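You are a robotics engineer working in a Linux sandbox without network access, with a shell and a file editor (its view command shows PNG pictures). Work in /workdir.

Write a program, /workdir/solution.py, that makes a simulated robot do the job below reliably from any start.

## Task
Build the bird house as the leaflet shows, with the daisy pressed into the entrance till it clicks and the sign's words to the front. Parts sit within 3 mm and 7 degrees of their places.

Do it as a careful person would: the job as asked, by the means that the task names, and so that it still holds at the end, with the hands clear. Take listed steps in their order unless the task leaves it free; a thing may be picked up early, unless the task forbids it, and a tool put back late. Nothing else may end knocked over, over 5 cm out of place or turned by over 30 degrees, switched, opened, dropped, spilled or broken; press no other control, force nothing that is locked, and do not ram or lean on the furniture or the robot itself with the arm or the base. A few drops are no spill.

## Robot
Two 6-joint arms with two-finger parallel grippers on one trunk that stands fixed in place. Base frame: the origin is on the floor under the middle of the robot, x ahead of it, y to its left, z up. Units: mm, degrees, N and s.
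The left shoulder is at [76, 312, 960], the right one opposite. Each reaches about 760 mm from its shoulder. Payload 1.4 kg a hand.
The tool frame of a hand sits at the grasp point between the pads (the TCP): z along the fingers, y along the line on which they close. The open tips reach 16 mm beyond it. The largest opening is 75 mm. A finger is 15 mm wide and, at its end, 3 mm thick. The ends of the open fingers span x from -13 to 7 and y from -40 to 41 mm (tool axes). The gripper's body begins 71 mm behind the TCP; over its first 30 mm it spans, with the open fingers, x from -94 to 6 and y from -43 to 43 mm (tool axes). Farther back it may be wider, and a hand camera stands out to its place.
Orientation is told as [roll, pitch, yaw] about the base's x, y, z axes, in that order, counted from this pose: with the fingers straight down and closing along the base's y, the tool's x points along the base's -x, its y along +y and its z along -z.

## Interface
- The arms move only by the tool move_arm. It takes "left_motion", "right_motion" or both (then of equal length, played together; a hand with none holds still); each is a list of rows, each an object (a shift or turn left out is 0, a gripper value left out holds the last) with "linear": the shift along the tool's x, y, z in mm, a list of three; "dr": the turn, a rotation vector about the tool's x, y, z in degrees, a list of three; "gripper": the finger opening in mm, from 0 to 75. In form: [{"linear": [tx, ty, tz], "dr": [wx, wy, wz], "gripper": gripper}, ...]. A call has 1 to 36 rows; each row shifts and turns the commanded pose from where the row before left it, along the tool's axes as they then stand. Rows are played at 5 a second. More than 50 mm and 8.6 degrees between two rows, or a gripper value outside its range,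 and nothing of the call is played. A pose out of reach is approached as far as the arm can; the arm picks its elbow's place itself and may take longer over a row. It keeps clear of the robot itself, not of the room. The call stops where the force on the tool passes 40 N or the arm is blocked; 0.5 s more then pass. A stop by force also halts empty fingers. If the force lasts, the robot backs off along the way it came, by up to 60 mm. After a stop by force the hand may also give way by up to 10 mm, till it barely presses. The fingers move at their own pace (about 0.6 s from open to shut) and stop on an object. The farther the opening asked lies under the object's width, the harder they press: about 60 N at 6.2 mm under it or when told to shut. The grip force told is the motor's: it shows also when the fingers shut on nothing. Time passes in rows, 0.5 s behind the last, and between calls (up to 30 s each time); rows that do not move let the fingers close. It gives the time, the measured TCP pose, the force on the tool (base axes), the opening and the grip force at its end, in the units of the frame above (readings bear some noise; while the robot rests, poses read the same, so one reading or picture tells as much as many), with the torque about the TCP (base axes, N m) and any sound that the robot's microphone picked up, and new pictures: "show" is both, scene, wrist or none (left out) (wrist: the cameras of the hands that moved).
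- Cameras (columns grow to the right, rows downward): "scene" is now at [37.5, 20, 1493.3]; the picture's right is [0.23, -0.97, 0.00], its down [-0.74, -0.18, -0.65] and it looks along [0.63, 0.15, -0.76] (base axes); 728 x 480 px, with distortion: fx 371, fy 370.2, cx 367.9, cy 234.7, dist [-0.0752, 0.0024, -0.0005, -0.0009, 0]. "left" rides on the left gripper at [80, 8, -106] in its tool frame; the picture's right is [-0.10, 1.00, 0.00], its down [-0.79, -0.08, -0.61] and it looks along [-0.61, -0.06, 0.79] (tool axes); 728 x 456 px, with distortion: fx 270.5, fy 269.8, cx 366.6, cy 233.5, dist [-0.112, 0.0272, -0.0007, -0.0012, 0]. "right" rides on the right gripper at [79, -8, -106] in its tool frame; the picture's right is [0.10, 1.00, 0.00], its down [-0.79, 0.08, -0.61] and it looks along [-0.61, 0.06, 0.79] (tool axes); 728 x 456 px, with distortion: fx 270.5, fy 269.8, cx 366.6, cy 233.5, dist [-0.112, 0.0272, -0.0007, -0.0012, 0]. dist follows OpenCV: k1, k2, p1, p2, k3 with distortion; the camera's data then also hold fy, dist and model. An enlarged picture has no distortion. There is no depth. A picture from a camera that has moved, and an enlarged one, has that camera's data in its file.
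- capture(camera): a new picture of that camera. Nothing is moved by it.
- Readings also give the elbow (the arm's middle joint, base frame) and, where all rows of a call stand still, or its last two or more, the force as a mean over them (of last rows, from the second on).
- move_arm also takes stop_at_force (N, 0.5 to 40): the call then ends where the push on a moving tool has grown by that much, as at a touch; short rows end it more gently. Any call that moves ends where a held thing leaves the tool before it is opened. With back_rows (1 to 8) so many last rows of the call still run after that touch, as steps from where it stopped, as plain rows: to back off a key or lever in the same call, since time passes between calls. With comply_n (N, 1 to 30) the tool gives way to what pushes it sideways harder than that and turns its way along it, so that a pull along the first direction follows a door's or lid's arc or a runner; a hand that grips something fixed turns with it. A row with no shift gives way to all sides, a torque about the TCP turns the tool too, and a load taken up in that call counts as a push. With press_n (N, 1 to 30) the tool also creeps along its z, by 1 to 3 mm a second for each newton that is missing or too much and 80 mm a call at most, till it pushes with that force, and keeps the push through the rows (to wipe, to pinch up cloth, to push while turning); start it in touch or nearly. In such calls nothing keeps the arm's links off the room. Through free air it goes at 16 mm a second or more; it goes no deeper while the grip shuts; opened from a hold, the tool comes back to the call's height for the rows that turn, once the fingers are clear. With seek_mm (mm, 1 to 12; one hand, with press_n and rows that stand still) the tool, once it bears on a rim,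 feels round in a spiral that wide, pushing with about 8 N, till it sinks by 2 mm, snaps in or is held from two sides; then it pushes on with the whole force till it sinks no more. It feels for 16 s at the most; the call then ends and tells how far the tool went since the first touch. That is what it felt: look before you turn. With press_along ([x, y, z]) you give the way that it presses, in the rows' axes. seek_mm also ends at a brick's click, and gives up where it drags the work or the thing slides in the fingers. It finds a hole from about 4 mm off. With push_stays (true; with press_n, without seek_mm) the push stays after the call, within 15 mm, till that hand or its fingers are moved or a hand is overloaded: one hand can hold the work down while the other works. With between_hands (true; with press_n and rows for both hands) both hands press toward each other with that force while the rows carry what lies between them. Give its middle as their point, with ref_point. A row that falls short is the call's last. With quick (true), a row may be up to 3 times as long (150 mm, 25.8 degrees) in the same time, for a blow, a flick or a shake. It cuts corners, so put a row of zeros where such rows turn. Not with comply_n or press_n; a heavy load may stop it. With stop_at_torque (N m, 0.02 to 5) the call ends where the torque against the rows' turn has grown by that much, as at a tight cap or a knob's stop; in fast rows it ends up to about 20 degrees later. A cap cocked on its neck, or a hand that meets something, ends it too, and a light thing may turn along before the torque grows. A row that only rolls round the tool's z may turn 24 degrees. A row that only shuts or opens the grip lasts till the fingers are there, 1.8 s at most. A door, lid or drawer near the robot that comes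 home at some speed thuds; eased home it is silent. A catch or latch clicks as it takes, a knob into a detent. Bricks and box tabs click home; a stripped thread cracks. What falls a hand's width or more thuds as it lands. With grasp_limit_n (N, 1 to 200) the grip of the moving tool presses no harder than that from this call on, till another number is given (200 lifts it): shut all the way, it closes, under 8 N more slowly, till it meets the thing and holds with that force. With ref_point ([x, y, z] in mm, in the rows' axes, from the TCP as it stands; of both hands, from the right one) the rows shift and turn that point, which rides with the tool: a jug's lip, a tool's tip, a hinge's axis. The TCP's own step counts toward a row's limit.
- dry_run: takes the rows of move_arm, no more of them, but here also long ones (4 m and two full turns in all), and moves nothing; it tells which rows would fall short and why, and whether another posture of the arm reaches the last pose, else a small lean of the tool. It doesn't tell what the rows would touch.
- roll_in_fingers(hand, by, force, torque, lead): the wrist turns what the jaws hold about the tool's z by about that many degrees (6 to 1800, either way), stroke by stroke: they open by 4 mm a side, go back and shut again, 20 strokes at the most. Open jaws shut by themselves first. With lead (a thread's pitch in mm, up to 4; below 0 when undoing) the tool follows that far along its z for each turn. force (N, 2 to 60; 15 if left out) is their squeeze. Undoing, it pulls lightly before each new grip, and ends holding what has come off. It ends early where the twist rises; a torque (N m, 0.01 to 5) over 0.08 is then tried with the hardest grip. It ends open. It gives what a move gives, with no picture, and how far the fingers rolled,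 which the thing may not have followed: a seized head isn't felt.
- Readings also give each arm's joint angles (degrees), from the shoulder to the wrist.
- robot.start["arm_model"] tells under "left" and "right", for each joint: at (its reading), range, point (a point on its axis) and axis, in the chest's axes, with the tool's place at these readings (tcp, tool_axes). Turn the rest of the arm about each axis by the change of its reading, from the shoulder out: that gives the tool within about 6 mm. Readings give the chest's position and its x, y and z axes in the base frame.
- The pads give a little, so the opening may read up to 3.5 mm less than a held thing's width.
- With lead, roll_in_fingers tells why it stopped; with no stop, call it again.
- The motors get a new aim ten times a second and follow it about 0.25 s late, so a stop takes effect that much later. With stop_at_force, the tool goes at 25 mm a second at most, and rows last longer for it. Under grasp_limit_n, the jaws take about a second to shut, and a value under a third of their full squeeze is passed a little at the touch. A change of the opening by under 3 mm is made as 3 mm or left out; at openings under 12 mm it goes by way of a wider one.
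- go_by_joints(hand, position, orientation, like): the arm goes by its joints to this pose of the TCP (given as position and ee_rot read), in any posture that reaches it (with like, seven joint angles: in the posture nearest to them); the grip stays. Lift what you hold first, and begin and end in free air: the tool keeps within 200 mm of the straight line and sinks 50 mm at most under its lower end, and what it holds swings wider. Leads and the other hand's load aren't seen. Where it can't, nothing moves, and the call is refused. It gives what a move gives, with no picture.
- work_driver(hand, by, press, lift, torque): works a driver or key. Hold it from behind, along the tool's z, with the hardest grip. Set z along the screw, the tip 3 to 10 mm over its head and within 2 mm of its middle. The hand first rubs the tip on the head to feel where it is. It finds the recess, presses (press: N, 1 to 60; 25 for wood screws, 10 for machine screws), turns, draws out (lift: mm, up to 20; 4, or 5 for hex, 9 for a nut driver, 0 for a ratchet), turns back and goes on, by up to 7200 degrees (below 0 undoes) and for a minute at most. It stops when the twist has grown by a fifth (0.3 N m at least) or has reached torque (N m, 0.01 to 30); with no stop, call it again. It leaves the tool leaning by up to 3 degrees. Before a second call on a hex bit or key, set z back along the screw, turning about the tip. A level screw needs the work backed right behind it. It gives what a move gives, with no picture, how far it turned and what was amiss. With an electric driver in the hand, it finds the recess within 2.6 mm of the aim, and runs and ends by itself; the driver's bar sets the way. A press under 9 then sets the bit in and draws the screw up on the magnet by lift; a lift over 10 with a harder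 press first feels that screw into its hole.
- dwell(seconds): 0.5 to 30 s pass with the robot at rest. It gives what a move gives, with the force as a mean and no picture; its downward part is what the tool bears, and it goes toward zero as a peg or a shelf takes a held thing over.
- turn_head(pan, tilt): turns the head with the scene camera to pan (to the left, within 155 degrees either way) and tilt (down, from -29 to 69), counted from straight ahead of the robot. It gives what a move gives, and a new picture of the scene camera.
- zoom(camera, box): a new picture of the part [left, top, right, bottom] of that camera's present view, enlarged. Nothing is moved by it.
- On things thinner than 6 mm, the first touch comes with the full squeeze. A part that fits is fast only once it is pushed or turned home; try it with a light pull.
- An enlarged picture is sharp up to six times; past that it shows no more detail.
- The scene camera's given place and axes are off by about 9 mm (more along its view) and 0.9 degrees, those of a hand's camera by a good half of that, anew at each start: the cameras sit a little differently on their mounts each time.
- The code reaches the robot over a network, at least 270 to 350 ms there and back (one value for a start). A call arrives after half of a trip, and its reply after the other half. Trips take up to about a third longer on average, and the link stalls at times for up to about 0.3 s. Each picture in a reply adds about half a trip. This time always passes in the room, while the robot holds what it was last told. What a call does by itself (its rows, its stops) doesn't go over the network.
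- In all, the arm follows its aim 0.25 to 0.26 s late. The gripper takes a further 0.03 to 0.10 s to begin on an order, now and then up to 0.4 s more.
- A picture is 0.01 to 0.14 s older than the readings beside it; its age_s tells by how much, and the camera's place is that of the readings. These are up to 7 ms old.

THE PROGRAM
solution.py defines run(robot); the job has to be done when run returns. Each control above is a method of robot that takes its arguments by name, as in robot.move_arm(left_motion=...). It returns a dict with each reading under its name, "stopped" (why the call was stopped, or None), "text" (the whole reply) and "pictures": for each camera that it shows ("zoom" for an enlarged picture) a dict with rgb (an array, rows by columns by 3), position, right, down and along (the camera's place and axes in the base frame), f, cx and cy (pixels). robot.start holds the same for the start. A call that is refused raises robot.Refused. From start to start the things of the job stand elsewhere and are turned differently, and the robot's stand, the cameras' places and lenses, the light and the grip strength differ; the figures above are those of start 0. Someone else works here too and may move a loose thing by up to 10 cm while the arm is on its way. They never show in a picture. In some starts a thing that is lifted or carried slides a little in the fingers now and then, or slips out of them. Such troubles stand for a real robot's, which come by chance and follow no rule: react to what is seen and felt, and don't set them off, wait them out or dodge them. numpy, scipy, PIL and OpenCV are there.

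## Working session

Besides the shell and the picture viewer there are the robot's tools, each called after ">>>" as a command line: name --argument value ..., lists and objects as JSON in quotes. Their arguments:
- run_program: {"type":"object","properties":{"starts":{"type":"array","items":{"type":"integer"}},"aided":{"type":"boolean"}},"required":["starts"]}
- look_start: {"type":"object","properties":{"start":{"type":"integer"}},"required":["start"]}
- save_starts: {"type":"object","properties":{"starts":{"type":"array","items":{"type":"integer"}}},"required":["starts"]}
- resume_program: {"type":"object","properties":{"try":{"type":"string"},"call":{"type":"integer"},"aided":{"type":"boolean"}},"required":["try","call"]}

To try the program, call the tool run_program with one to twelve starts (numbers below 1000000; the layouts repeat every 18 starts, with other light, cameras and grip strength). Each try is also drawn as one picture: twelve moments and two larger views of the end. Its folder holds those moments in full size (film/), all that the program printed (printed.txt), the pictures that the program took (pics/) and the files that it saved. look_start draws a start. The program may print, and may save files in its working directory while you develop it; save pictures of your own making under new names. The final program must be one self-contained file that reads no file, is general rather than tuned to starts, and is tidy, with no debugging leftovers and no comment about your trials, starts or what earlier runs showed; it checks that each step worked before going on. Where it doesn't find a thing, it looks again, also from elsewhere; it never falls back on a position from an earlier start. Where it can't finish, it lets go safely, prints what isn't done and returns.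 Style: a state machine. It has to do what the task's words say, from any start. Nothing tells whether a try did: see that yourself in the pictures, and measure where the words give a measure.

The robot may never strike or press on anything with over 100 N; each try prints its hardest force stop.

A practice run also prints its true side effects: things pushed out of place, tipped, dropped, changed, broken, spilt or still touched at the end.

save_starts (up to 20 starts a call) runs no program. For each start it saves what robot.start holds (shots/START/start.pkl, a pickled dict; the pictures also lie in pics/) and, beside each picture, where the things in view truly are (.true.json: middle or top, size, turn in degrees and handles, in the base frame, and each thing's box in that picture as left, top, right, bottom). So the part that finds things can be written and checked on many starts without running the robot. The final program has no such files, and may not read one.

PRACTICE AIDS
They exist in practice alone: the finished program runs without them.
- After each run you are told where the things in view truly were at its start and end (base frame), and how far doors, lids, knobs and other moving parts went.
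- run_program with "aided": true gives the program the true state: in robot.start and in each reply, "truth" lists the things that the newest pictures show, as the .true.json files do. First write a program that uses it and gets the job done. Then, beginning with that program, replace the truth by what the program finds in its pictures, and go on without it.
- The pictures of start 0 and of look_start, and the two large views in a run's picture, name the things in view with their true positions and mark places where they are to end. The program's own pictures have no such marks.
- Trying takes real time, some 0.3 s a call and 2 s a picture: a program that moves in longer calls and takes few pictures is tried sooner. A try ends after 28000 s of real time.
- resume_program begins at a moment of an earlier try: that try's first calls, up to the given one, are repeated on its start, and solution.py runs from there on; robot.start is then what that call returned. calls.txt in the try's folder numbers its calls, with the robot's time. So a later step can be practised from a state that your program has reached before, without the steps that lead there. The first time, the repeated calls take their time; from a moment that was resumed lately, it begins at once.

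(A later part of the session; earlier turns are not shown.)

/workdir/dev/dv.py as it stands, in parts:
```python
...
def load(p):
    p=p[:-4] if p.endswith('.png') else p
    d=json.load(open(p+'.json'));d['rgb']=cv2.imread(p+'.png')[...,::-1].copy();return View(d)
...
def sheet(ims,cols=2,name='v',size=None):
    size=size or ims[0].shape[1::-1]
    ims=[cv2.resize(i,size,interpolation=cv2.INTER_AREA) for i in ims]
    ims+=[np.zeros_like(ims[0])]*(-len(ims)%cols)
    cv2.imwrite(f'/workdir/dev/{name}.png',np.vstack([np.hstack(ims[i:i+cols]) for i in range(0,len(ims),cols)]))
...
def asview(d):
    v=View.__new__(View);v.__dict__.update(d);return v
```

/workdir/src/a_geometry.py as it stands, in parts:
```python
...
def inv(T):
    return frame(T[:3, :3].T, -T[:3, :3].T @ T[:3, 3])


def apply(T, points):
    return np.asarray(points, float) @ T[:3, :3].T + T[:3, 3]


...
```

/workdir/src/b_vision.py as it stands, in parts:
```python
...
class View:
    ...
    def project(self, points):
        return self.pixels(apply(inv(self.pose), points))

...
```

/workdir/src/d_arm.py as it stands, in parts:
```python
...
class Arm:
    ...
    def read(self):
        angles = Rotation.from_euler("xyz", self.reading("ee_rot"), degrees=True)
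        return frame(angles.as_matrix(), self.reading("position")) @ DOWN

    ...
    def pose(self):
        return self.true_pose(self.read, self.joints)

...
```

```bash
cd /workdir && cat src/d_arm.py dev/dv.py dev/ex2.py
```

```text
# ---------------------------------------------------------------- arms

DOWN = frame(np.diag([-1.0, 1.0, -1.0]))
JOINTS = [0, 1, 3, 4, 5, 6]


def tool_pose(place, yaw=0.0, tilt=0.0):
    """The fingers point down, tilted about their closing line toward the heading yaw."""
    return standing(*place, yaw) @ turn(-Y * tilt) @ DOWN


class Chain:
    """The joints of one arm."""

    def __init__(self, model, chest):
        self.rest = np.array(model["at"])[JOINTS]
        self.range = np.array(model["range"])[JOINTS]
        self.points = np.array(model["point"])[JOINTS] + chest
        self.axes = unit(np.array(model["axis"])[JOINTS])
        self.tool = frame(Rotation.from_matrix(np.array(model["tool_axes"]).T).as_matrix(), model["tcp"] + chest)
        self.skews = np.array([np.cross(np.eye(3), axis) for axis in self.axes])
        self.squares = self.skews @ self.skews

    def forward(self, joints):
        """Tool poses, and the joints' points and axes, for rows of joint angles."""
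        angles = np.radians(joints - self.rest)[..., None, None]
        turns = np.eye(3) + np.sin(angles) * self.skews + (1 - np.cos(angles)) * self.squares
        links = np.tile(np.eye(4), (len(joints), 6, 1, 1))
        links[..., :3, :3] = turns
        links[..., :3, 3] = self.points - np.einsum("njab,jb->nja", turns, self.points)
        for k in range(1, 6):
            links[:, k] = links[:, k - 1] @ links[:, k]
        points = np.einsum("njab,jb->nja", links[..., :3, :3], self.points) + links[..., :3, 3]
        return links[:, 5] @ self.tool, points, np.einsum("njab,jb->nja", links[..., :3, :3], self.axes)

    def solve(self, poses):
        """Joint angles for tool poses, and for each the degrees left to the nearest end of a joint's way."""
        poses = np.array(poses).reshape(-1, 4, 4)
        side = self.axes[0, 2]
        away = poses[:, :3, 3] - self.points[0]
        heading = np.degrees(np.arctan2(away[:, 1], away[:, 0]))
        twist = wrap(np.degrees(np.arctan2(-poses[:, 0, 1], poses[:, 1, 1])) - heading)
        joints = np.tile([0.0, 50.0, 75.0, 35.0, 90.0, 0.0], (len(poses), 1))
        joints[:, 0], joints[:, 5] = side * heading, -side * twist
        for _ in range(16):
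            tools, points, axes = self.forward(joints)
            miss = np.c_[poses[:, :3, 3] - tools[:, :3, 3],
                         200 * Rotation.from_matrix(poses[:, :3, :3] @ tools[:, :3, :3].swapaxes(1, 2)).as_rotvec()]
            if norm(miss).max() < 0.05:
                break
            slopes = np.concatenate([np.cross(axes, tools[:, None, :3, 3] - points), 200 * axes], 2)
            step = np.degrees(np.linalg.solve(slopes @ slopes.swapaxes(1, 2) + 40 * np.eye(6),
                                              slopes @ miss[..., None]))[..., 0]
            joints += step * np.minimum(1, 25 / (np.abs(step).max(1, keepdims=True) + 1e-9))
        room = np.minimum(joints - self.range[:, 0], self.range[:, 1] - joints).min(1)
        room = np.minimum(room, (joints[:, 2] - 15) / 2)
        return joints, np.where(norm(miss) < 1, room, -20 - norm(miss))


SIDEWAYS = frame(np.array([Y, Z, X]).T)
FINGER_FACE = np.array([(0.6, 14.7), (2.55, 14.7), (7.7, -12.7), (22.15, -46.5), (0.6, -46.5)])
FINGER_MARKS = {side: Shape([], [mark(FINGER_FACE * (side, 1), 6.0, SIDEWAYS)], 1.0) for side in (-1, 1)}
FINGER_PROFILE = np.array([(-0.7, 17), (3.5, 17), (9, -12), (24.5, -47), (26, -62), (1, -62)])
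FINGER_BLADE = np.array([(7, 17), (-7, 17), (-52, -33), (-88, -55), (-88, -62), (7, -62)])
FINGERS = {side: Shape([Prism(FINGER_PROFILE * (side, 1), -6, 7, SIDEWAYS), slab(FINGER_BLADE, 4, 1.5 * side)], (), 50)
           for side in (-1, 1)}
PALM = Shape([block(102, 90, -90, -59, -43)], (), 50)


def finger_rim(points):
    return (points[:, 2] > -45) & ((np.abs(points[:, 1]) > 1) | (points[:, 2] > 14.6))


class Arm:
    """One arm with its hand and camera. It learns where the hand truly is from what that camera sees.

    The unknowns are six joint offsets, six joint gains, a shift of the shoulder and a shift and turn of the tool.
    """

    SPREAD = np.r_[1, 1, 1, 3, 3, 3, [0.5] * 6, [4] * 3, [2.5] * 3, [0.4] * 3]
    NOISE = np.r_[[0.9] * 3, [0.18] * 3]

    def __init__(self, link, name):
        start = link.robot.start
        self.link, self.name, self.side = link, name, 1 if name == "left" else -1
        self.chain = Chain(start["arm_model"][name], np.array(start["chest position"]))
        self.shoulder = self.chain.points[0]
        self.lens = View(start["pictures"][name])
        self.mount = inv(self.read) @ self.lens.pose
        self.errors, self.covariance = np.zeros(len(self.SPREAD)), np.diag(self.SPREAD ** 2)
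        self.sighted, self.remainder = self.read, np.zeros(6)
        self.aim = self.read

    def reading(self, key):
        return self.link.latest[f"{self.name}_{key}"]

    @property
    def read(self):
        angles = Rotation.from_euler("xyz", self.reading("ee_rot"), degrees=True)
        return frame(angles.as_matrix(), self.reading("position")) @ DOWN

    @property
    def joints(self):
        return np.array(self.reading("joint angles"))[JOINTS]

    @property
    def gap(self):
        return self.reading("finger_gap")

    @property
    def force(self):
        return np.array(self.reading("force"))

    @property
    def pose(self):
        return self.true_pose(self.read, self.joints)

    def model(self, read, joints, errors):
        bent = joints + errors[:6] + errors[6:12] * (joints - (0, 40, 70, 50, 90, 0)) / 50
        plain, true = self.chain.forward(np.array([joints, bent]))[0]
        return shift(errors[12:15]) @ true @ inv(plain) @ read @ nudge(errors[15:])

    def true_pose(self, read, joints):
        away = offset(self.sighted, read) / np.r_[[120] * 3, [30] * 3]
        return self.model(read, joints, self.errors) @ nudge(self.remainder * np.exp(-away @ away))

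    def read_for(self, goal):
        """The reading at which the hand is truly at the goal."""
        read = goal
        for _ in range(2):
            read = read @ inv(self.true_pose(read, self.chain.solve(read)[0][0])) @ goal
        return read

    def learn(self, pose, trust=1.0):
        """Takes in that the hand has been seen at this pose."""
        read, joints = self.read, self.joints
        for _ in range(2):
            guess = self.model(read, joints, self.errors)
            slopes = np.array([offset(guess, self.model(read, joints, self.errors + step)) / 0.1
                               for step in np.eye(len(self.errors)) * 0.1]).T
            spread = slopes @ self.covariance @ slopes.T + np.diag(2 * self.NOISE ** 2 / trust)
            gain = self.covariance @ slopes.T @ np.linalg.inv(spread)
            self.errors = self.errors + gain @ offset(guess, pose)
            self.covariance = self.covariance - gain @ slopes @ self.covariance
        self.covariance += np.diag((0.02 * self.SPREAD) ** 2)
        self.sighted, self.remainder = read, offset(self.model(read, joints, self.errors), pose)

    def cover(self, pose=np.eye(4)):
        """What of the hand may hide things from its camera."""
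        return [(FINGERS[s], pose @ shift(0, s * self.gap / 2, 0)) for s in (-1, 1)] + [(PALM, pose)]

    def picture(self, points=None, margin=12):
        """A picture, placed in the tool's frame; enlarged so that it holds the points (in that frame) if given."""
        if points is None:
            view = self.link.capture(self.name)
        else:
            view = self.link.enlarge(self.name, self.lens, apply(inv(self.mount), points), margin)
        view.pose = self.mount
        return view

    def calibrate(self):
        """Finds where the camera sits on the hand, from the outline of the fingers at two openings."""
        items, given = [], self.mount
        for opening in (20, 75):
            self.grip(opening)
            view = self.picture([(6, y, z) for y in (-45, 45) for z in (16, -30)])
            items += [(view, FINGER_MARKS[s], lambda v, at=shift(0, s * self.gap / 2, 0):
                       given @ inv(nudge(v)) @ inv(given) @ at, (), finger_rim) for s in (-1, 1)]
        fit = Fit(items, [5, 5, 8, 0.4, 0.4, 0.4])
        fit.search(grid((11, 0.6), (11, 0.6), (18, 1.5), None, None, None), 2.4).refine((12, 8, 5, 3, 2, 2))
        if fit.support > 0.5:
            self.mount = given @ nudge(fit.value)
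        return fit.support > 0.5

    def rows(self, reads, speed):
        """Rows that take the aim through poses, starting and ending gently."""
        poses = [self.aim] + list(reads)
        lengths = [max(norm(d[:3]) / speed, norm(d[3:]) / min(7.5, speed / 3.5), 1e-6)
                   for d in map(offset, poses[:-1], poses[1:])]
        counts = np.maximum(1, np.ceil(lengths)).astype(int)
        steps = []
        for k, count in enumerate(counts):
            marks = list(np.arange(1, count + 1) / count)
            if k == 0 and lengths[k] > 0.9:
                marks.insert(0, 0.35 / count)
            if k == len(counts) - 1 and lengths[k] > 0.9:
                marks.insert(-1, 1 - 0.3 / count)
            steps += [between(poses[k], poses[k + 1], share) for share in marks]
        return steps

    def play(self, steps, opening=None, **options):
        """Takes the aim through these poses, one to a row. Tells whether nothing stopped it."""
        for first in range(0, len(steps), 36):
            part = steps[first:first + 36]
            rows = [{"linear": d[:3].tolist(), "dr": d[3:].tolist()} for d in map(offset, [self.aim] + part, part)]
            if opening is not None:
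                rows[0]["gripper"] = float(opening)
            reply = self.link.call("move_arm", **{f"{self.name}_motion": rows}, **options)
            cut = reply["stopped"] is not None or "out of reach" in reply["text"]
            self.aim = self.read if cut else part[-1]
            if cut:
                return False
        return True

    def grip(self, opening, **options):
        self.play([self.aim], opening, **options)

    def go(self, *goals, speed=30, opening=None, **options):
        """Moves through true poses in free air."""
        done = self.play(self.rows([self.read_for(goal) for goal in goals], speed), opening, **options)
        lag = offset(self.aim, self.read)
        if norm(lag[:3]) > 6 or norm(lag[3:]) > 1.5:
            self.aim = self.read
        return done

    def settle(self, goal, point=(0, 0, 0), within=0.5, tries=5):
        """Corrects the aim until a point of the tool is where the goal has it."""
        wanted = self.read_for(goal) @ shift(point)
        for attempt in range(tries + 1):
            miss = offset(self.read @ shift(point), wanted)
            if attempt == tries or (norm(miss[:3]) < within and norm(miss[3:]) < max(0.5, within)):
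                return miss
            aim = self.aim @ about(point, nudge(miss * (1.0 if norm(miss[:3]) > 3 else 0.7)))
            self.play(self.rows([aim], 10))


class Link:
    """The line to the robot; it keeps the latest readings."""

    def __init__(self, robot):
        self.robot, self.latest = robot, dict(robot.start)

    def call(self, control, **arguments):
        reply = getattr(self.robot, control)(**arguments)
        if "left_position" in reply:
            self.latest = reply
        return reply

    def capture(self, camera):
        return View(self.call("capture", camera=camera)["pictures"][camera])

    def enlarge(self, camera, lens, points, margin):
        """An enlarged picture that holds the points, which are given in the camera's axes."""
        pixels = lens.pixels(np.asarray(points))
        size = np.array([lens.width, lens.height])
        low, high = (pixels.min(0) - margin).clip(0, size), (pixels.max(0) + margin).clip(0, size)
        half = size * max(((high - low) / size).max(), 1 / 6) / 2
        if half[0] > 0.42 * size[0]:
            return self.capture(camera)
        middle = ((low + high) / 2).clip(half, size - half)
        box = [int(round(v)) for v in (*(middle - half), *(middle + half))]
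        return View(self.call("zoom", camera=camera, box=box)["pictures"]["zoom"])
import sys,glob,json,pickle,time
for f in sorted(glob.glob('/workdir/src/*.py')):
    exec(compile(open(f).read(),f,'exec'))
np.set_printoptions(precision=2,suppress=True,linewidth=170)
def load(p):
    p=p[:-4] if p.endswith('.png') else p
    d=json.load(open(p+'.json'));d['rgb']=cv2.imread(p+'.png')[...,::-1].copy();return View(d)
def draw(view,things,cover=(),s=1,im=None,color=(0,0,255)):
    if im is None: im=cv2.resize(view.rgb[...,::-1],None,fx=s,fy=s,interpolation=cv2.INTER_CUBIC)
    for sh,T in things:
        o=Outline(view,sh,T,cover)
        for p in o.pixels:
            q=(p+.5)*s-.5
            cv2.circle(im,(int(q[0]*16),int(q[1]*16)),10,color,-1,cv2.LINE_AA,4)
    return im
def sheet(ims,cols=2,name='v',size=None):
    size=size or ims[0].shape[1::-1]
    ims=[cv2.resize(i,size,interpolation=cv2.INTER_AREA) for i in ims]
    ims+=[np.zeros_like(ims[0])]*(-len(ims)%cols)
    cv2.imwrite(f'/workdir/dev/{name}.png',np.vstack([np.hstack(ims[i:i+cols]) for i in range(0,len(ims),cols)]))
def start(i): return pickle.load(open(f'/workdir/shots/{i}/start.pkl','rb'))
def truth(i):
    out={}
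    for cam in ('scene','left','right'):
        for th in json.load(open(f'/workdir/shots/{i}/pics/000_{cam}.true.json'))['things']:
            if th['centre'] not in [t['centre'] for t in out.get(th['name'],[])]: out.setdefault(th['name'],[]).append(th)
    return out
def asview(d):
    v=View.__new__(View);v.__dict__.update(d);return v

import pickle, time
np.set_printoptions(precision=2,suppress=True,linewidth=170)
LOG=[]
def setup(robot,hands=('left','right')):
    link=Link(robot);A={h:Arm(link,h) for h in ('left','right')}
    TR={}
    for h,a in A.items(): a.go(tool_pose([250,a.side*480,1000],a.side*20,0))
    r=link.call('turn_head',pan=0,tilt=52);sv=View(r['pictures']['scene'])
    for t in r['truth']: TR.setdefault(t['name'],[]).append(t)
    t=TR['lawn plate'][0];P=standing(t['centre'][0],t['centre'][1],766,t['yaw'])
    for h in hands:
        a=A[h];s=a.side
        a.go(tool_pose([330,s*250,1010],-s*20,15))
        for k,(d,yaw,tilt) in enumerate((((-70,60,170),-35,10),((-40,60,150),-80,5),((-90,10,140),5,15))):
            a.go(tool_pose(P[:3,3]+np.array(d)*(1,s,1),s*yaw,tilt))
            if k==0: print('mount',a.calibrate(),a.mount[:3,3])
            H=a.pose;v=a.picture(apply(inv(H)@P,PLATE.points),30 if k==0 else 12)
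            f=Fit([(v,PLATE,lambda x:inv(H@nudge(x))@P,a.cover())],[10,10,10,4,4,4])
            f.search(grid((24,1.5),(24,1.5),None,None,None,(6,1.5)),2.4).refine((16,12,8,5,3,2,2))
            print('learn',f.value,f.support,f.doubt);a.learn(H@nudge(f.value))
        print(a.errors)
        a.go(tool_pose([330,s*250,1010],-s*20,15));a.go(tool_pose([250,s*480,1000],s*20,0))
    return link,A,TR,P,sv
```

View /workdir/start0/pics/000_scene.png

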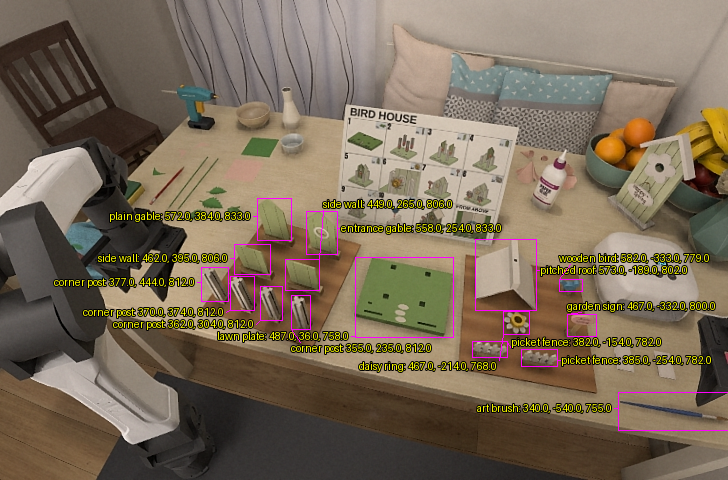

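```bash
cd /workdir && ls runs/002_start0/pics runs/003_start0/pics | head -80; cat shots/0/pics/000_scene.true.json | head -c 3000; cat > dev/t1.py <<'E'
exec(open('/workdir/dev/dv.py').read())
L=pickle.load(open('/workdir/runs/006_start3/log.pkl','rb'))
for i,(n,tag,v,H,tr) in enumerate(L): print(i,n,tag,v['rgb'].shape,v['focal'],H[:3,3])
E
python3 dev/t1.py
```

```text
runs/002_start0/pics:
000_left.json
000_left.png
000_right.json
000_right.png
000_scene.json
000_scene.png
001_zoom.json
001_zoom.png
002_zoom.json
002_zoom.png
003_zoom.json
003_zoom.png
004_zoom.json
004_zoom.png
005_zoom.json
005_zoom.png
006_zoom.json
006_zoom.png
007_zoom.json
007_zoom.png
008_zoom.json
008_zoom.png
009_zoom.json
009_zoom.png

runs/003_start0/pics:
000_left.json
000_left.png
000_right.json
000_right.png
000_scene.json
000_scene.png
002_left.json
002_left.png
002_scene.json
002_scene.png
003_left.json
003_left.png
065_left.json
065_left.png
067_left.json
067_left.png
068_left.json
068_left.png
070_zoom.json
070_zoom.png
071_left.json
071_left.png
072_zoom.json
072_zoom.png
073_left.json
073_left.png
073_scene.json
073_scene.png
074_zoom.json
074_zoom.png
{"time_s": 0.0, "things": [{"name": "lawn plate", "centre": [487.0, 36.0, 758.0], "size": [200.0, 160.0, 16.0], "yaw": -91.0, "tilt": 0, "foot_top_z": [750.0, 766.0], "box": [355, 257, 453, 337]}, {"name": "corner post", "centre": [377.0, 444.0, 812.0], "size": [20.0, 20.0, 111.0], "yaw": -96.0, "tilt": 0, "foot_top_z": [757.0, 868.0], "box": [201, 267, 228, 301]}, {"name": "corner post", "centre": [370.0, 374.0, 812.0], "size": [20.0, 20.0, 111.0], "yaw": -96.0, "tilt": 0, "foot_top_z": [757.0, 868.0], "box": [230, 276, 254, 310]}, {"name": "corner post", "centre": [362.0, 304.0, 812.0], "size": [20.0, 20.0, 111.0], "yaw": -96.0,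 "tilt": 0, "foot_top_z": [757.0, 868.0], "box": [260, 286, 282, 320]}, {"name": "corner post", "centre": [355.0, 235.0, 812.0], "size": [20.0, 20.0, 111.0], "yaw": -96.0, "tilt": 0, "foot_top_z": [757.0, 868.0], "box": [291, 295, 310, 329]}, {"name": "side wall", "centre": [462.0, 395.0, 806.0], "size": [71.0, 100.0, 4.0], "yaw": -96.0, "tilt": 90, "foot_top_z": [756.0, 856.0], "box": [234, 244, 270, 274]}, {"name": "side wall", "centre": [449.0, 265.0, 806.0], "size": [71.0, 100.0, 4.0], "yaw": -96.0, "tilt": 90, "foot_top_z": [756.0, 856.0], "box": [285, 259, 319, 290]}, {"name": "plain gable", "centre": [572.0, 384.0, 833.0], "size": [71.0, 154.0, 4.0], "yaw": -96.0, "tilt": 90, "foot_top_z": [756.0, 910.0], "box": [257, 198, 291, 240]}, {"name": "entrance gable", "centre": [558.0, 254.0, 833.0], "size": [71.0, 154.0, 4.0], "yaw": -96.0, "tilt": 90, "foot_top_z": [756.0, 910.0], "box": [306, 211, 337, 254]}, {"name": "pitched roof", "centre": [573.0, -189.0, 802.0], "size": [139.0, 122.0, 92.0], "yaw": -89.0, "tilt": 0, "foot_top_z": [756.0, 848.0], "box": [475, 239, 536, 310]}, {"name": "picket fence", "centre": [382.0, -154.0, 782.0], "size": [64.0, 5.0, 51.0], "yaw": -89.0, "tilt": 0, "foot_top_z": [757.0, 808.0], "box": [472, 341, 507, 357]}, {"name": "picket fence", "centre": [385.0, -254.0, 782.0], "size": [64.0, 5.0, 51.0], "yaw": -89.0, "tilt": 0, "foot_top_z": [757.0, 808.0], "box": [521, 349, 557, 366]}, {"name": "garden sign", "centre": [467.0, -332.0, 800.0], "size": [48.0, 11.0, 88.0], "yaw": -89.0, "tilt": 0, "foot_top_z": [756.0, 844.0], "box": [567, 314, 596, 336]}, {"name": "wooden bird", "centre": [582.0, -333.0, 779.0], "size": [53.0, 14.0, 45.0], "yaw": -89.0, "tilt": 0, "foot_top_z": [756.0, 801.0], "box": [559, 279, 582, 291]}, {"name": "daisy ring",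 "centre": [467.0, -214.0, 768.0], "size": [54.0, 54.0, 24.0], "yaw": -94.0, "tilt": 0, "foot_top_z": [756.0, 780.0], "box": [503, 311, 529, 334]}, {"name": "art brush", "centre": [340.0, -540.0, 755.0], "size": [225.0, 9.0, 10.0], "yaw": -90.0, "tilt": 0, "foot_top_z": [750.0, 760.0], "box": [618, 392, 732, 430]}]}0 corner post hover (456, 728, 3) [270.5 269.8] [216.71 205.59 895.05]
1 corner post wrist (453, 728, 3) [827.1 827.1] [215.51 206.21 974.55]
2 corner post side (479, 728, 3) [2256.8 2256.8] [ 399.98   70.44 1102.37]
3 corner post front (479, 728, 3) [2256.8 2256.8] [ 398.74   70.21 1096.96]
4 side wall hover (456, 728, 3) [270.5 269.8] [307.33 241.77 883.39]
5 side wall wrist (453, 728, 3) [859.2 859.2] [305.05 243.73 970.66]
6 side wall side (479, 728, 3) [2254.2 2254.2] [ 399.36   72.03 1099.76]
7 side wall front (479, 728, 3) [2254.2 2254.2] [ 398.73   71.6  1093.18]
8 entrance gable hover (456, 728, 3) [270.5 269.8] [416.84 238.07 929.89]
9 entrance gable wrist (453, 728, 3) [743.1 743.1] [416.89 236.92 973.82]
10 entrance gable side (479, 728, 3) [1823.8 1823.8] [ 402.72   69.32 1104.45]
11 entrance gable front (479, 728, 3) [1839.6 1839.6] [ 401.26   70.11 1098.11]
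12 picket fence hover (456, 728, 3) [270.5 269.8] [ 252.59 -171.65  855.28]
13 picket fence wrist (453, 728, 3) [918.9 918.9] [ 250.66 -171.93  972.19]
14 picket fence side (479, 728, 3) [2252.5 2252.5] [ 400.33  -70.41 1101.43]
15 picket fence front (479, 728, 3) [2251.5 2251.5] [ 399.17  -69.43 1097.28]
16 garden sign hover (456, 728, 3) [270.5 269.8] [ 311.19 -360.01  881.39]
17 garden sign wrist (453, 728, 3) [807.3 807.3] [ 310.7  -360.09  973.2 ]
18 garden sign side (479, 728, 3) [2252.5 2252.5] [ 400.71  -69.37 1104.64]
19 garden sign front (479, 728, 3) [2254.2 2254.2] [ 399.6   -69.01 1099.5 ]
20 wooden bird hover (456, 728, 3) [270.5 269.8] [ 425.8  -376.95  835.69]
21 wooden bird wrist (453, 728, 3) [989.8 989.8] [ 423.81 -376.68  976.58]
22 wooden bird side (479, 728, 3) [2249. 2249.] [ 401.09  -70.4  1105.57]
23 wooden bird front (479, 728, 3) [2251.5 2251.5] [ 400.2   -69.84 1100.45]
24 daisy ring hover (456, 728, 3) [270.5 269.8] [ 324.95 -214.38  831.91]
25 daisy ring wrist (453, 728, 3) [989.8 989.8] [ 325.46 -214.26  975.7 ]
26 daisy ring side (479, 728, 3) [2250.7 2250.7] [ 401.39  -71.56 1103.85]
27 daisy ring front (479, 728, 3) [2251.5 2251.5] [ 401.57  -71.13 1101.66]
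28 pitched roof hover (456, 728, 3) [270.5 269.8] [ 436.44 -233.75  892.82]
29 pitched roof wrist (453, 728, 3) [768.4 768.4] [ 437.1  -233.51  975.69]
30 pitched roof side (479, 728, 3) [2254.2 2254.2] [ 400.66  -70.41 1103.75]
31 pitched roof front (479, 728, 3) [2256.8 2256.8] [ 399.65  -69.85 1099.21]
```

```bash
cd /workdir && cat > dev/t1.py <<'E'
exec(open('/workdir/dev/dv.py').read())
L=pickle.load(open('/workdir/runs/006_start3/log.pkl','rb'))
sheet([L[i][2]['rgb'][...,::-1] for i in (2,3,6,7,10,11)],2,'v')
sheet([L[i][2]['rgb'][...,::-1] for i in (14,15,18,19,22,23)],2,'v2')
sheet([L[i][2]['rgb'][...,::-1] for i in (26,27,30,31,28,24)],2,'v3')
sheet([cv2.imread(f'/workdir/runs/002_start0/pics/00{i}_zoom.png') for i in range(1,7)],2,'v4')
E
python3 dev/t1.py
```

```text
(no output)
```

View /workdir/dev/v4.png

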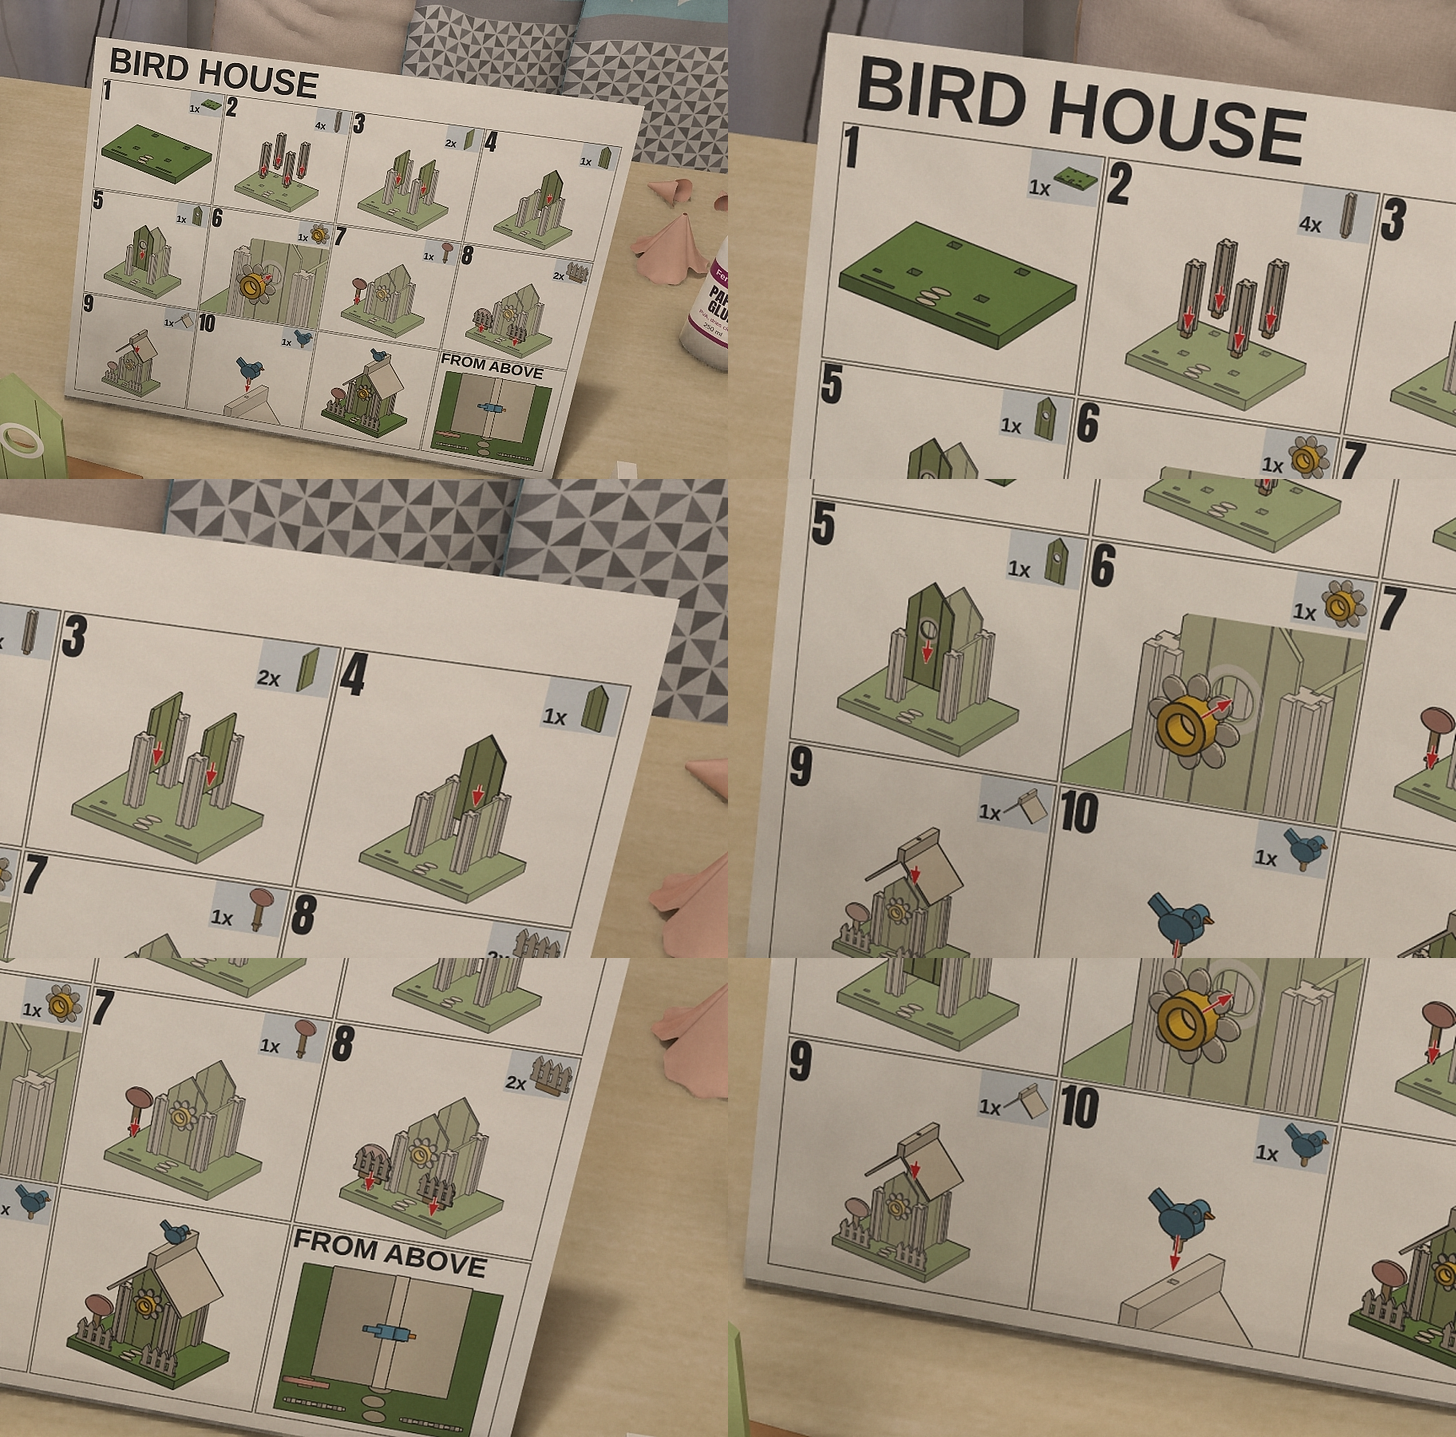

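View /workdir/dev/v.png

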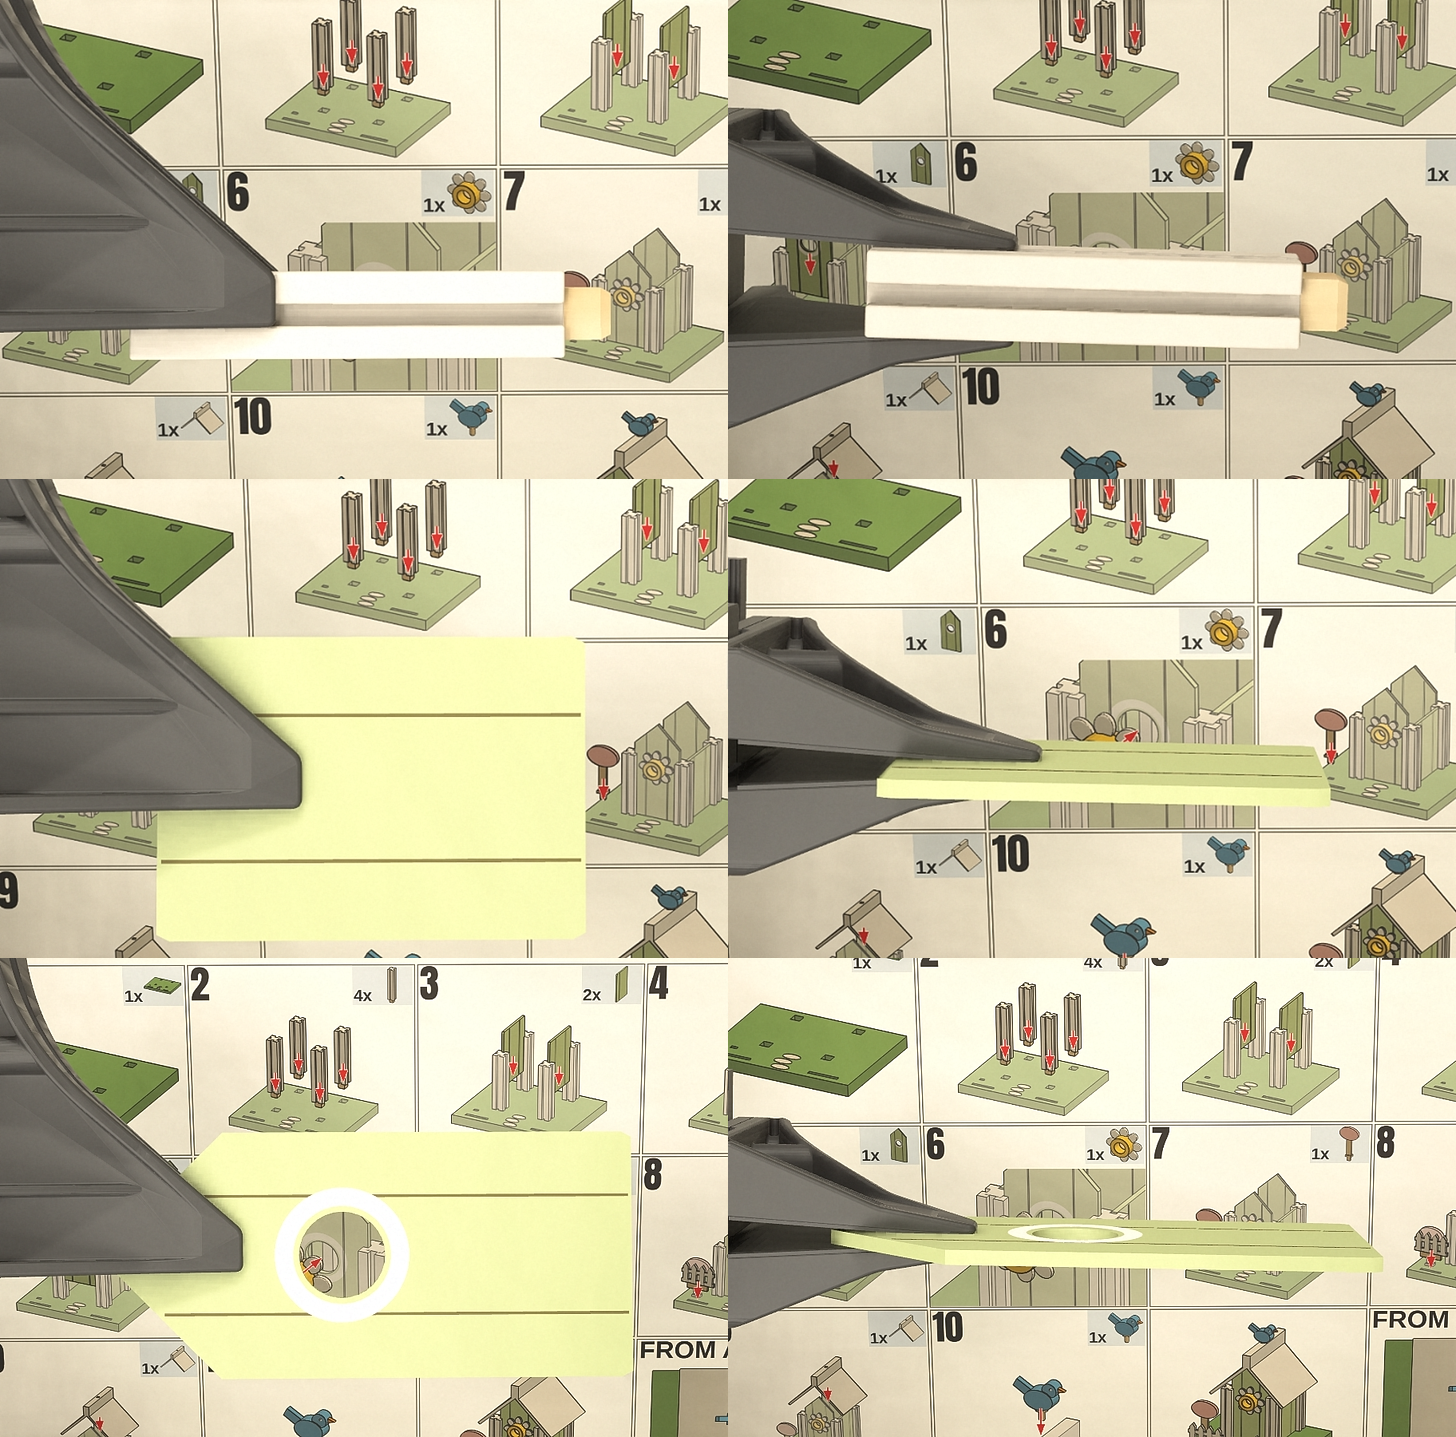

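View /workdir/dev/v2.png

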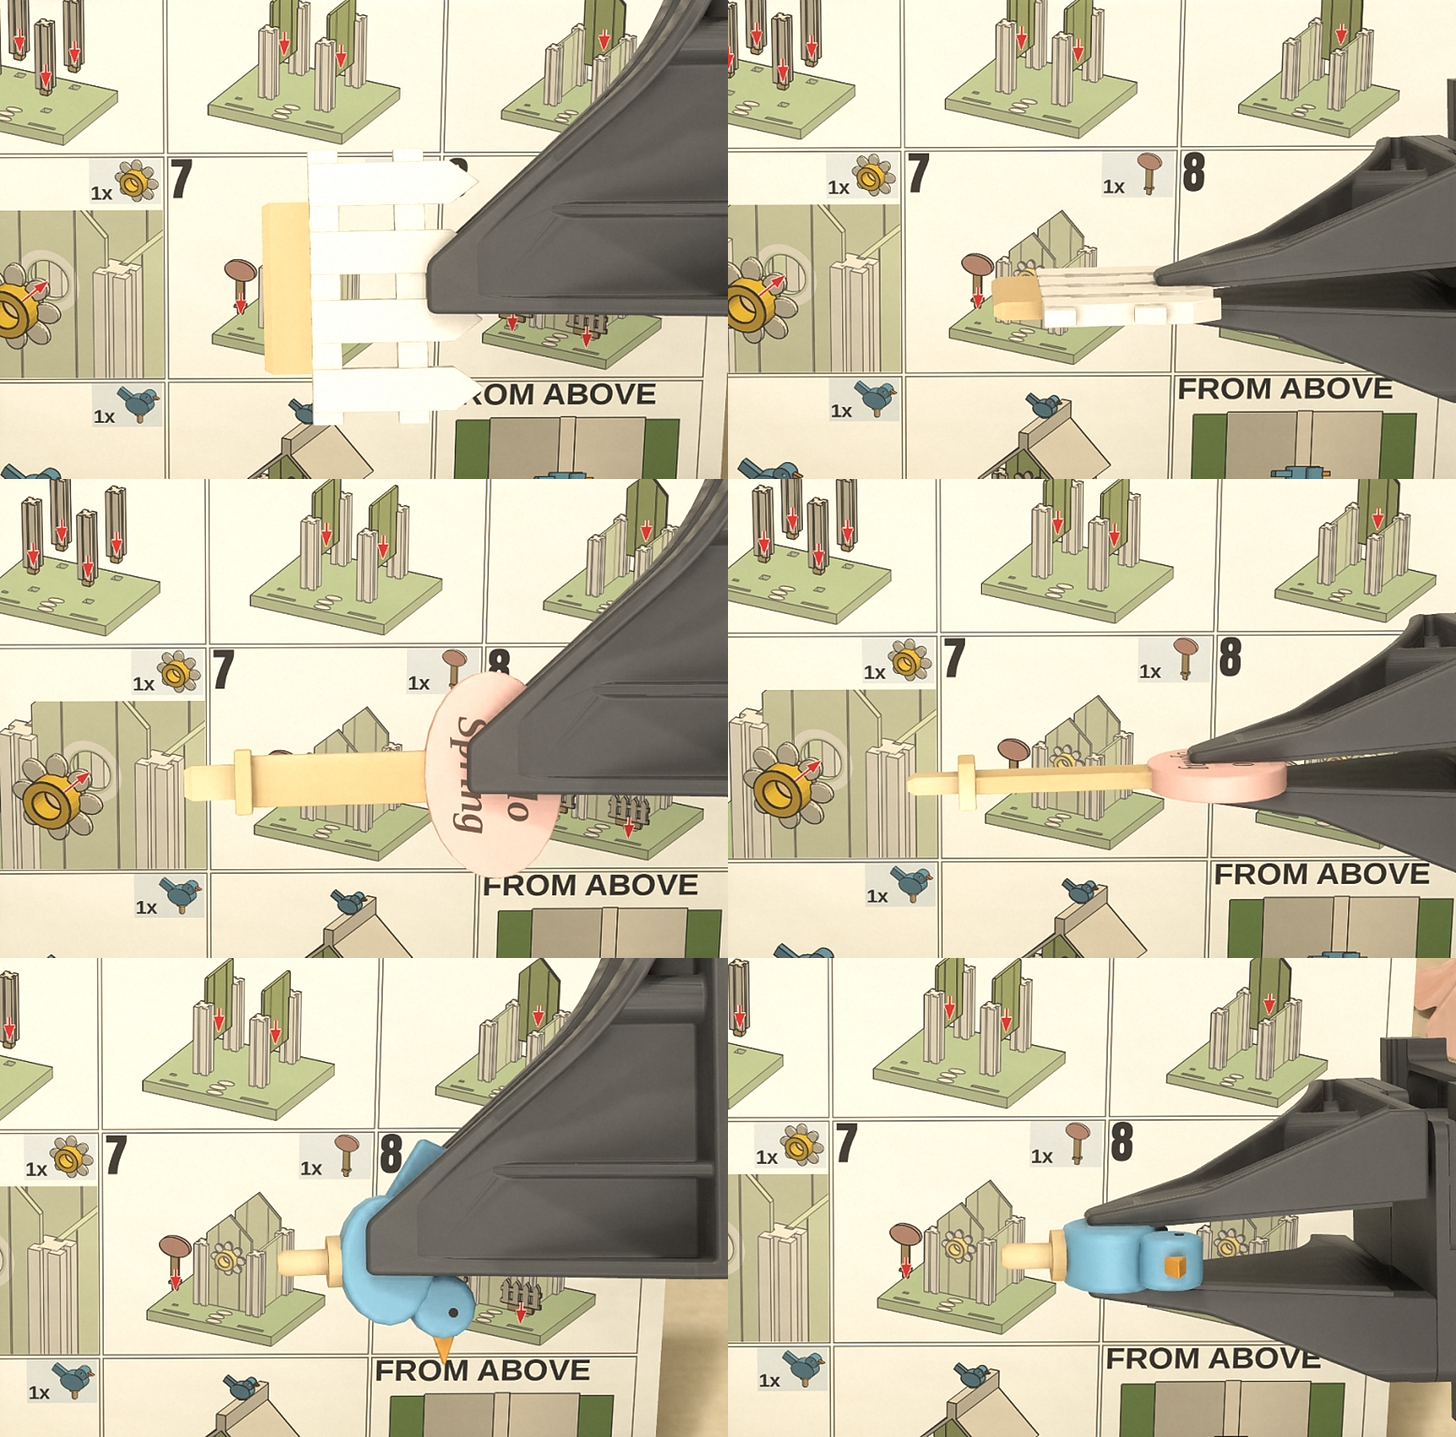

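View /workdir/dev/v3.png

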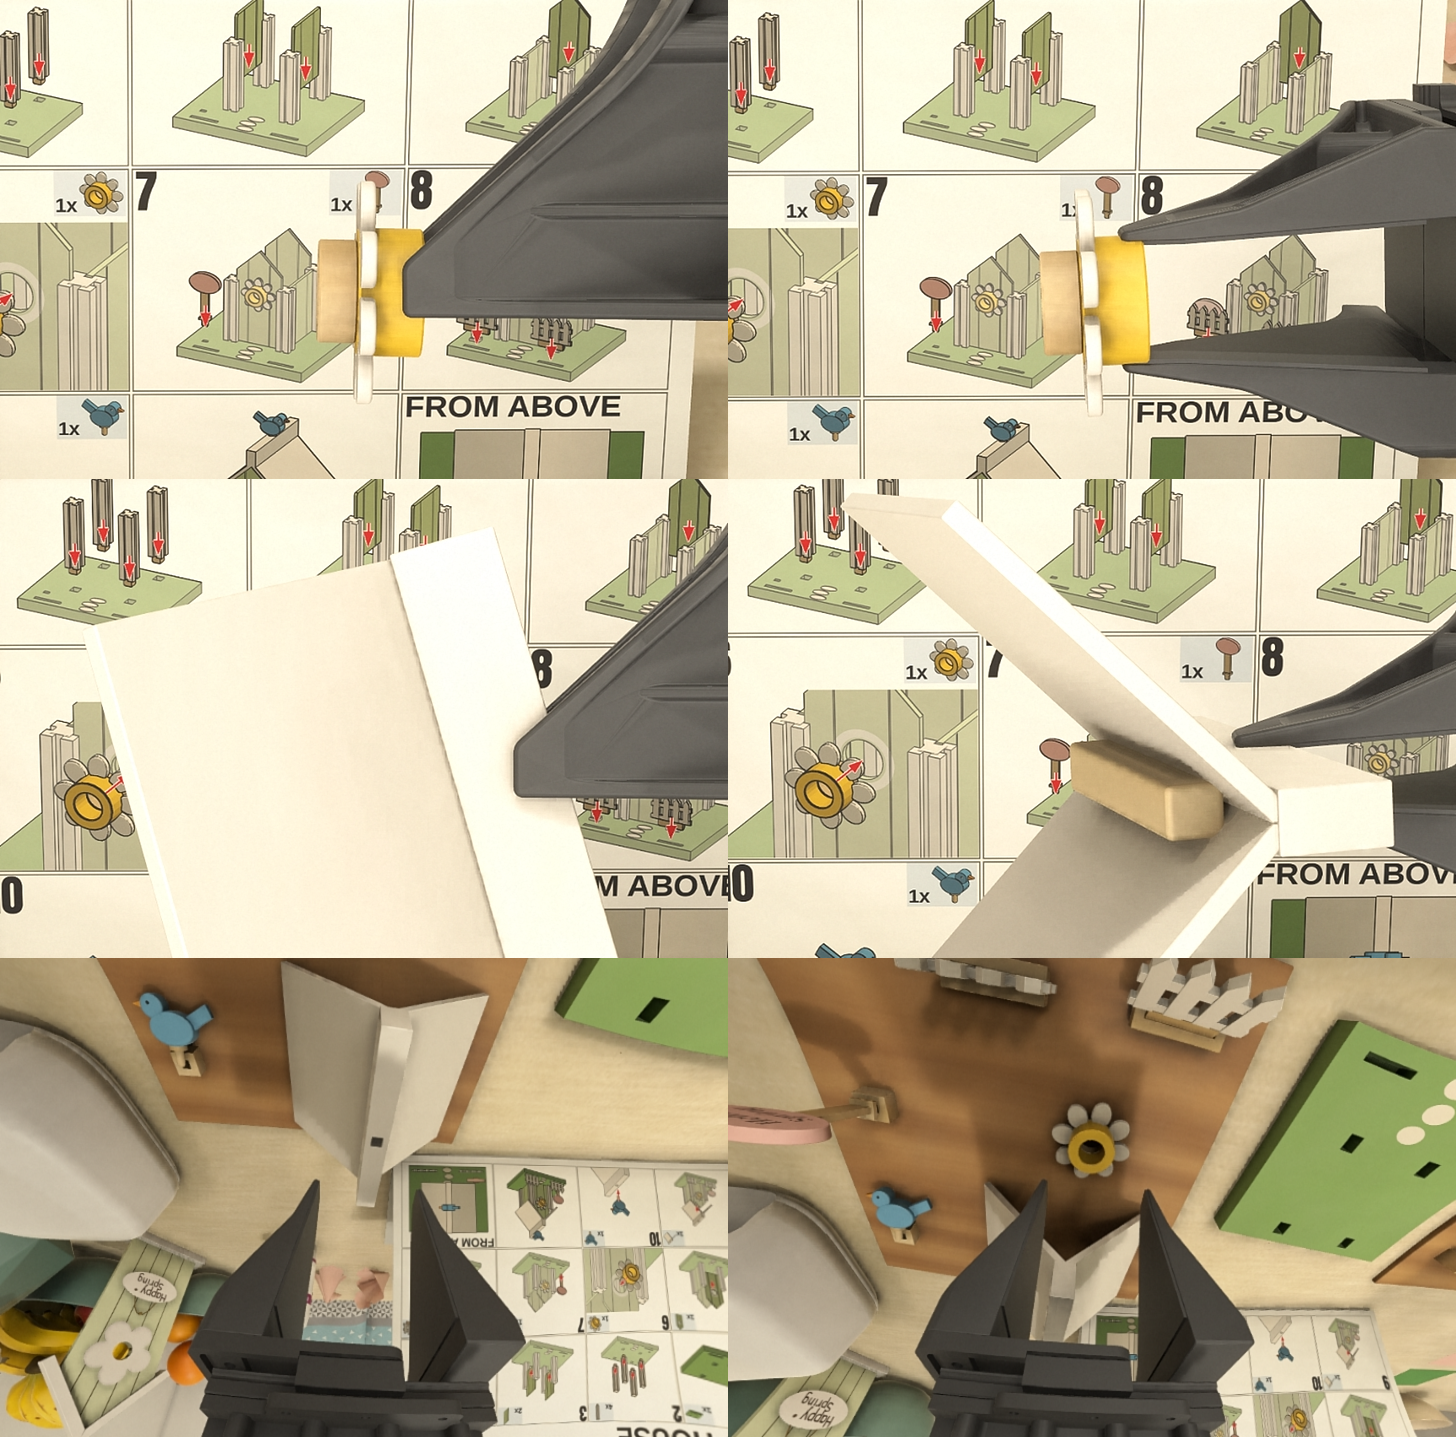

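```bash
cd /workdir && cat > dev/t1.py <<'E'
exec(open('/workdir/dev/dv.py').read())
L=pickle.load(open('/workdir/runs/006_start3/log.pkl','rb'))
print(L[0][4])
# rectify side views on the tool's xz plane nearest the camera
def rect(v,T,x0,x1,z0,z1,y,s=8):
    xs=np.arange(x0,x1,1/s);zs=np.arange(z1,z0,-1/s)
    G=np.stack(np.meshgrid(xs,zs),-1)
    P=np.stack([G[...,0],np.full(G.shape[:2],y),G[...,1]],-1)
    px=v.project(apply(T,P)).astype(np.float32)
    im=cv2.remap(v.rgb[...,::-1],px,None,cv2.INTER_CUBIC)
    return im
for i in (2,6,10,14,18,22,26,30,31):
    n,tag,v,H,tr=L[i];v=asview(v)
    print(n,tag,apply(inv(H),v.pose[:3,3]),v.project(H[:3,3]))
    for t in tr or []:
        if t['name']==n and t['centre'][2]>950: print('   ',t)
E
python3 dev/t1.py | cut -c1-600
```

```text
{'name': 'corner post', 'centre': [216.0, 206.0, 812.0], 'size': [20.0, 20.0, 111.0], 'yaw': -92.0, 'tilt': 0, 'foot_top_z': [757.0, 868.0]}
corner post side [  -2.43 -536.19   45.66] [210.43 242.75]Traceback (most recent call last):
  File "/workdir/dev/t1.py", line 16, in <module>
    if t['name']==n and t['centre'][2]>950: print('   ',t)
       ~^^^^^^^^
TypeError: string indices must be integers, not 'str'
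```

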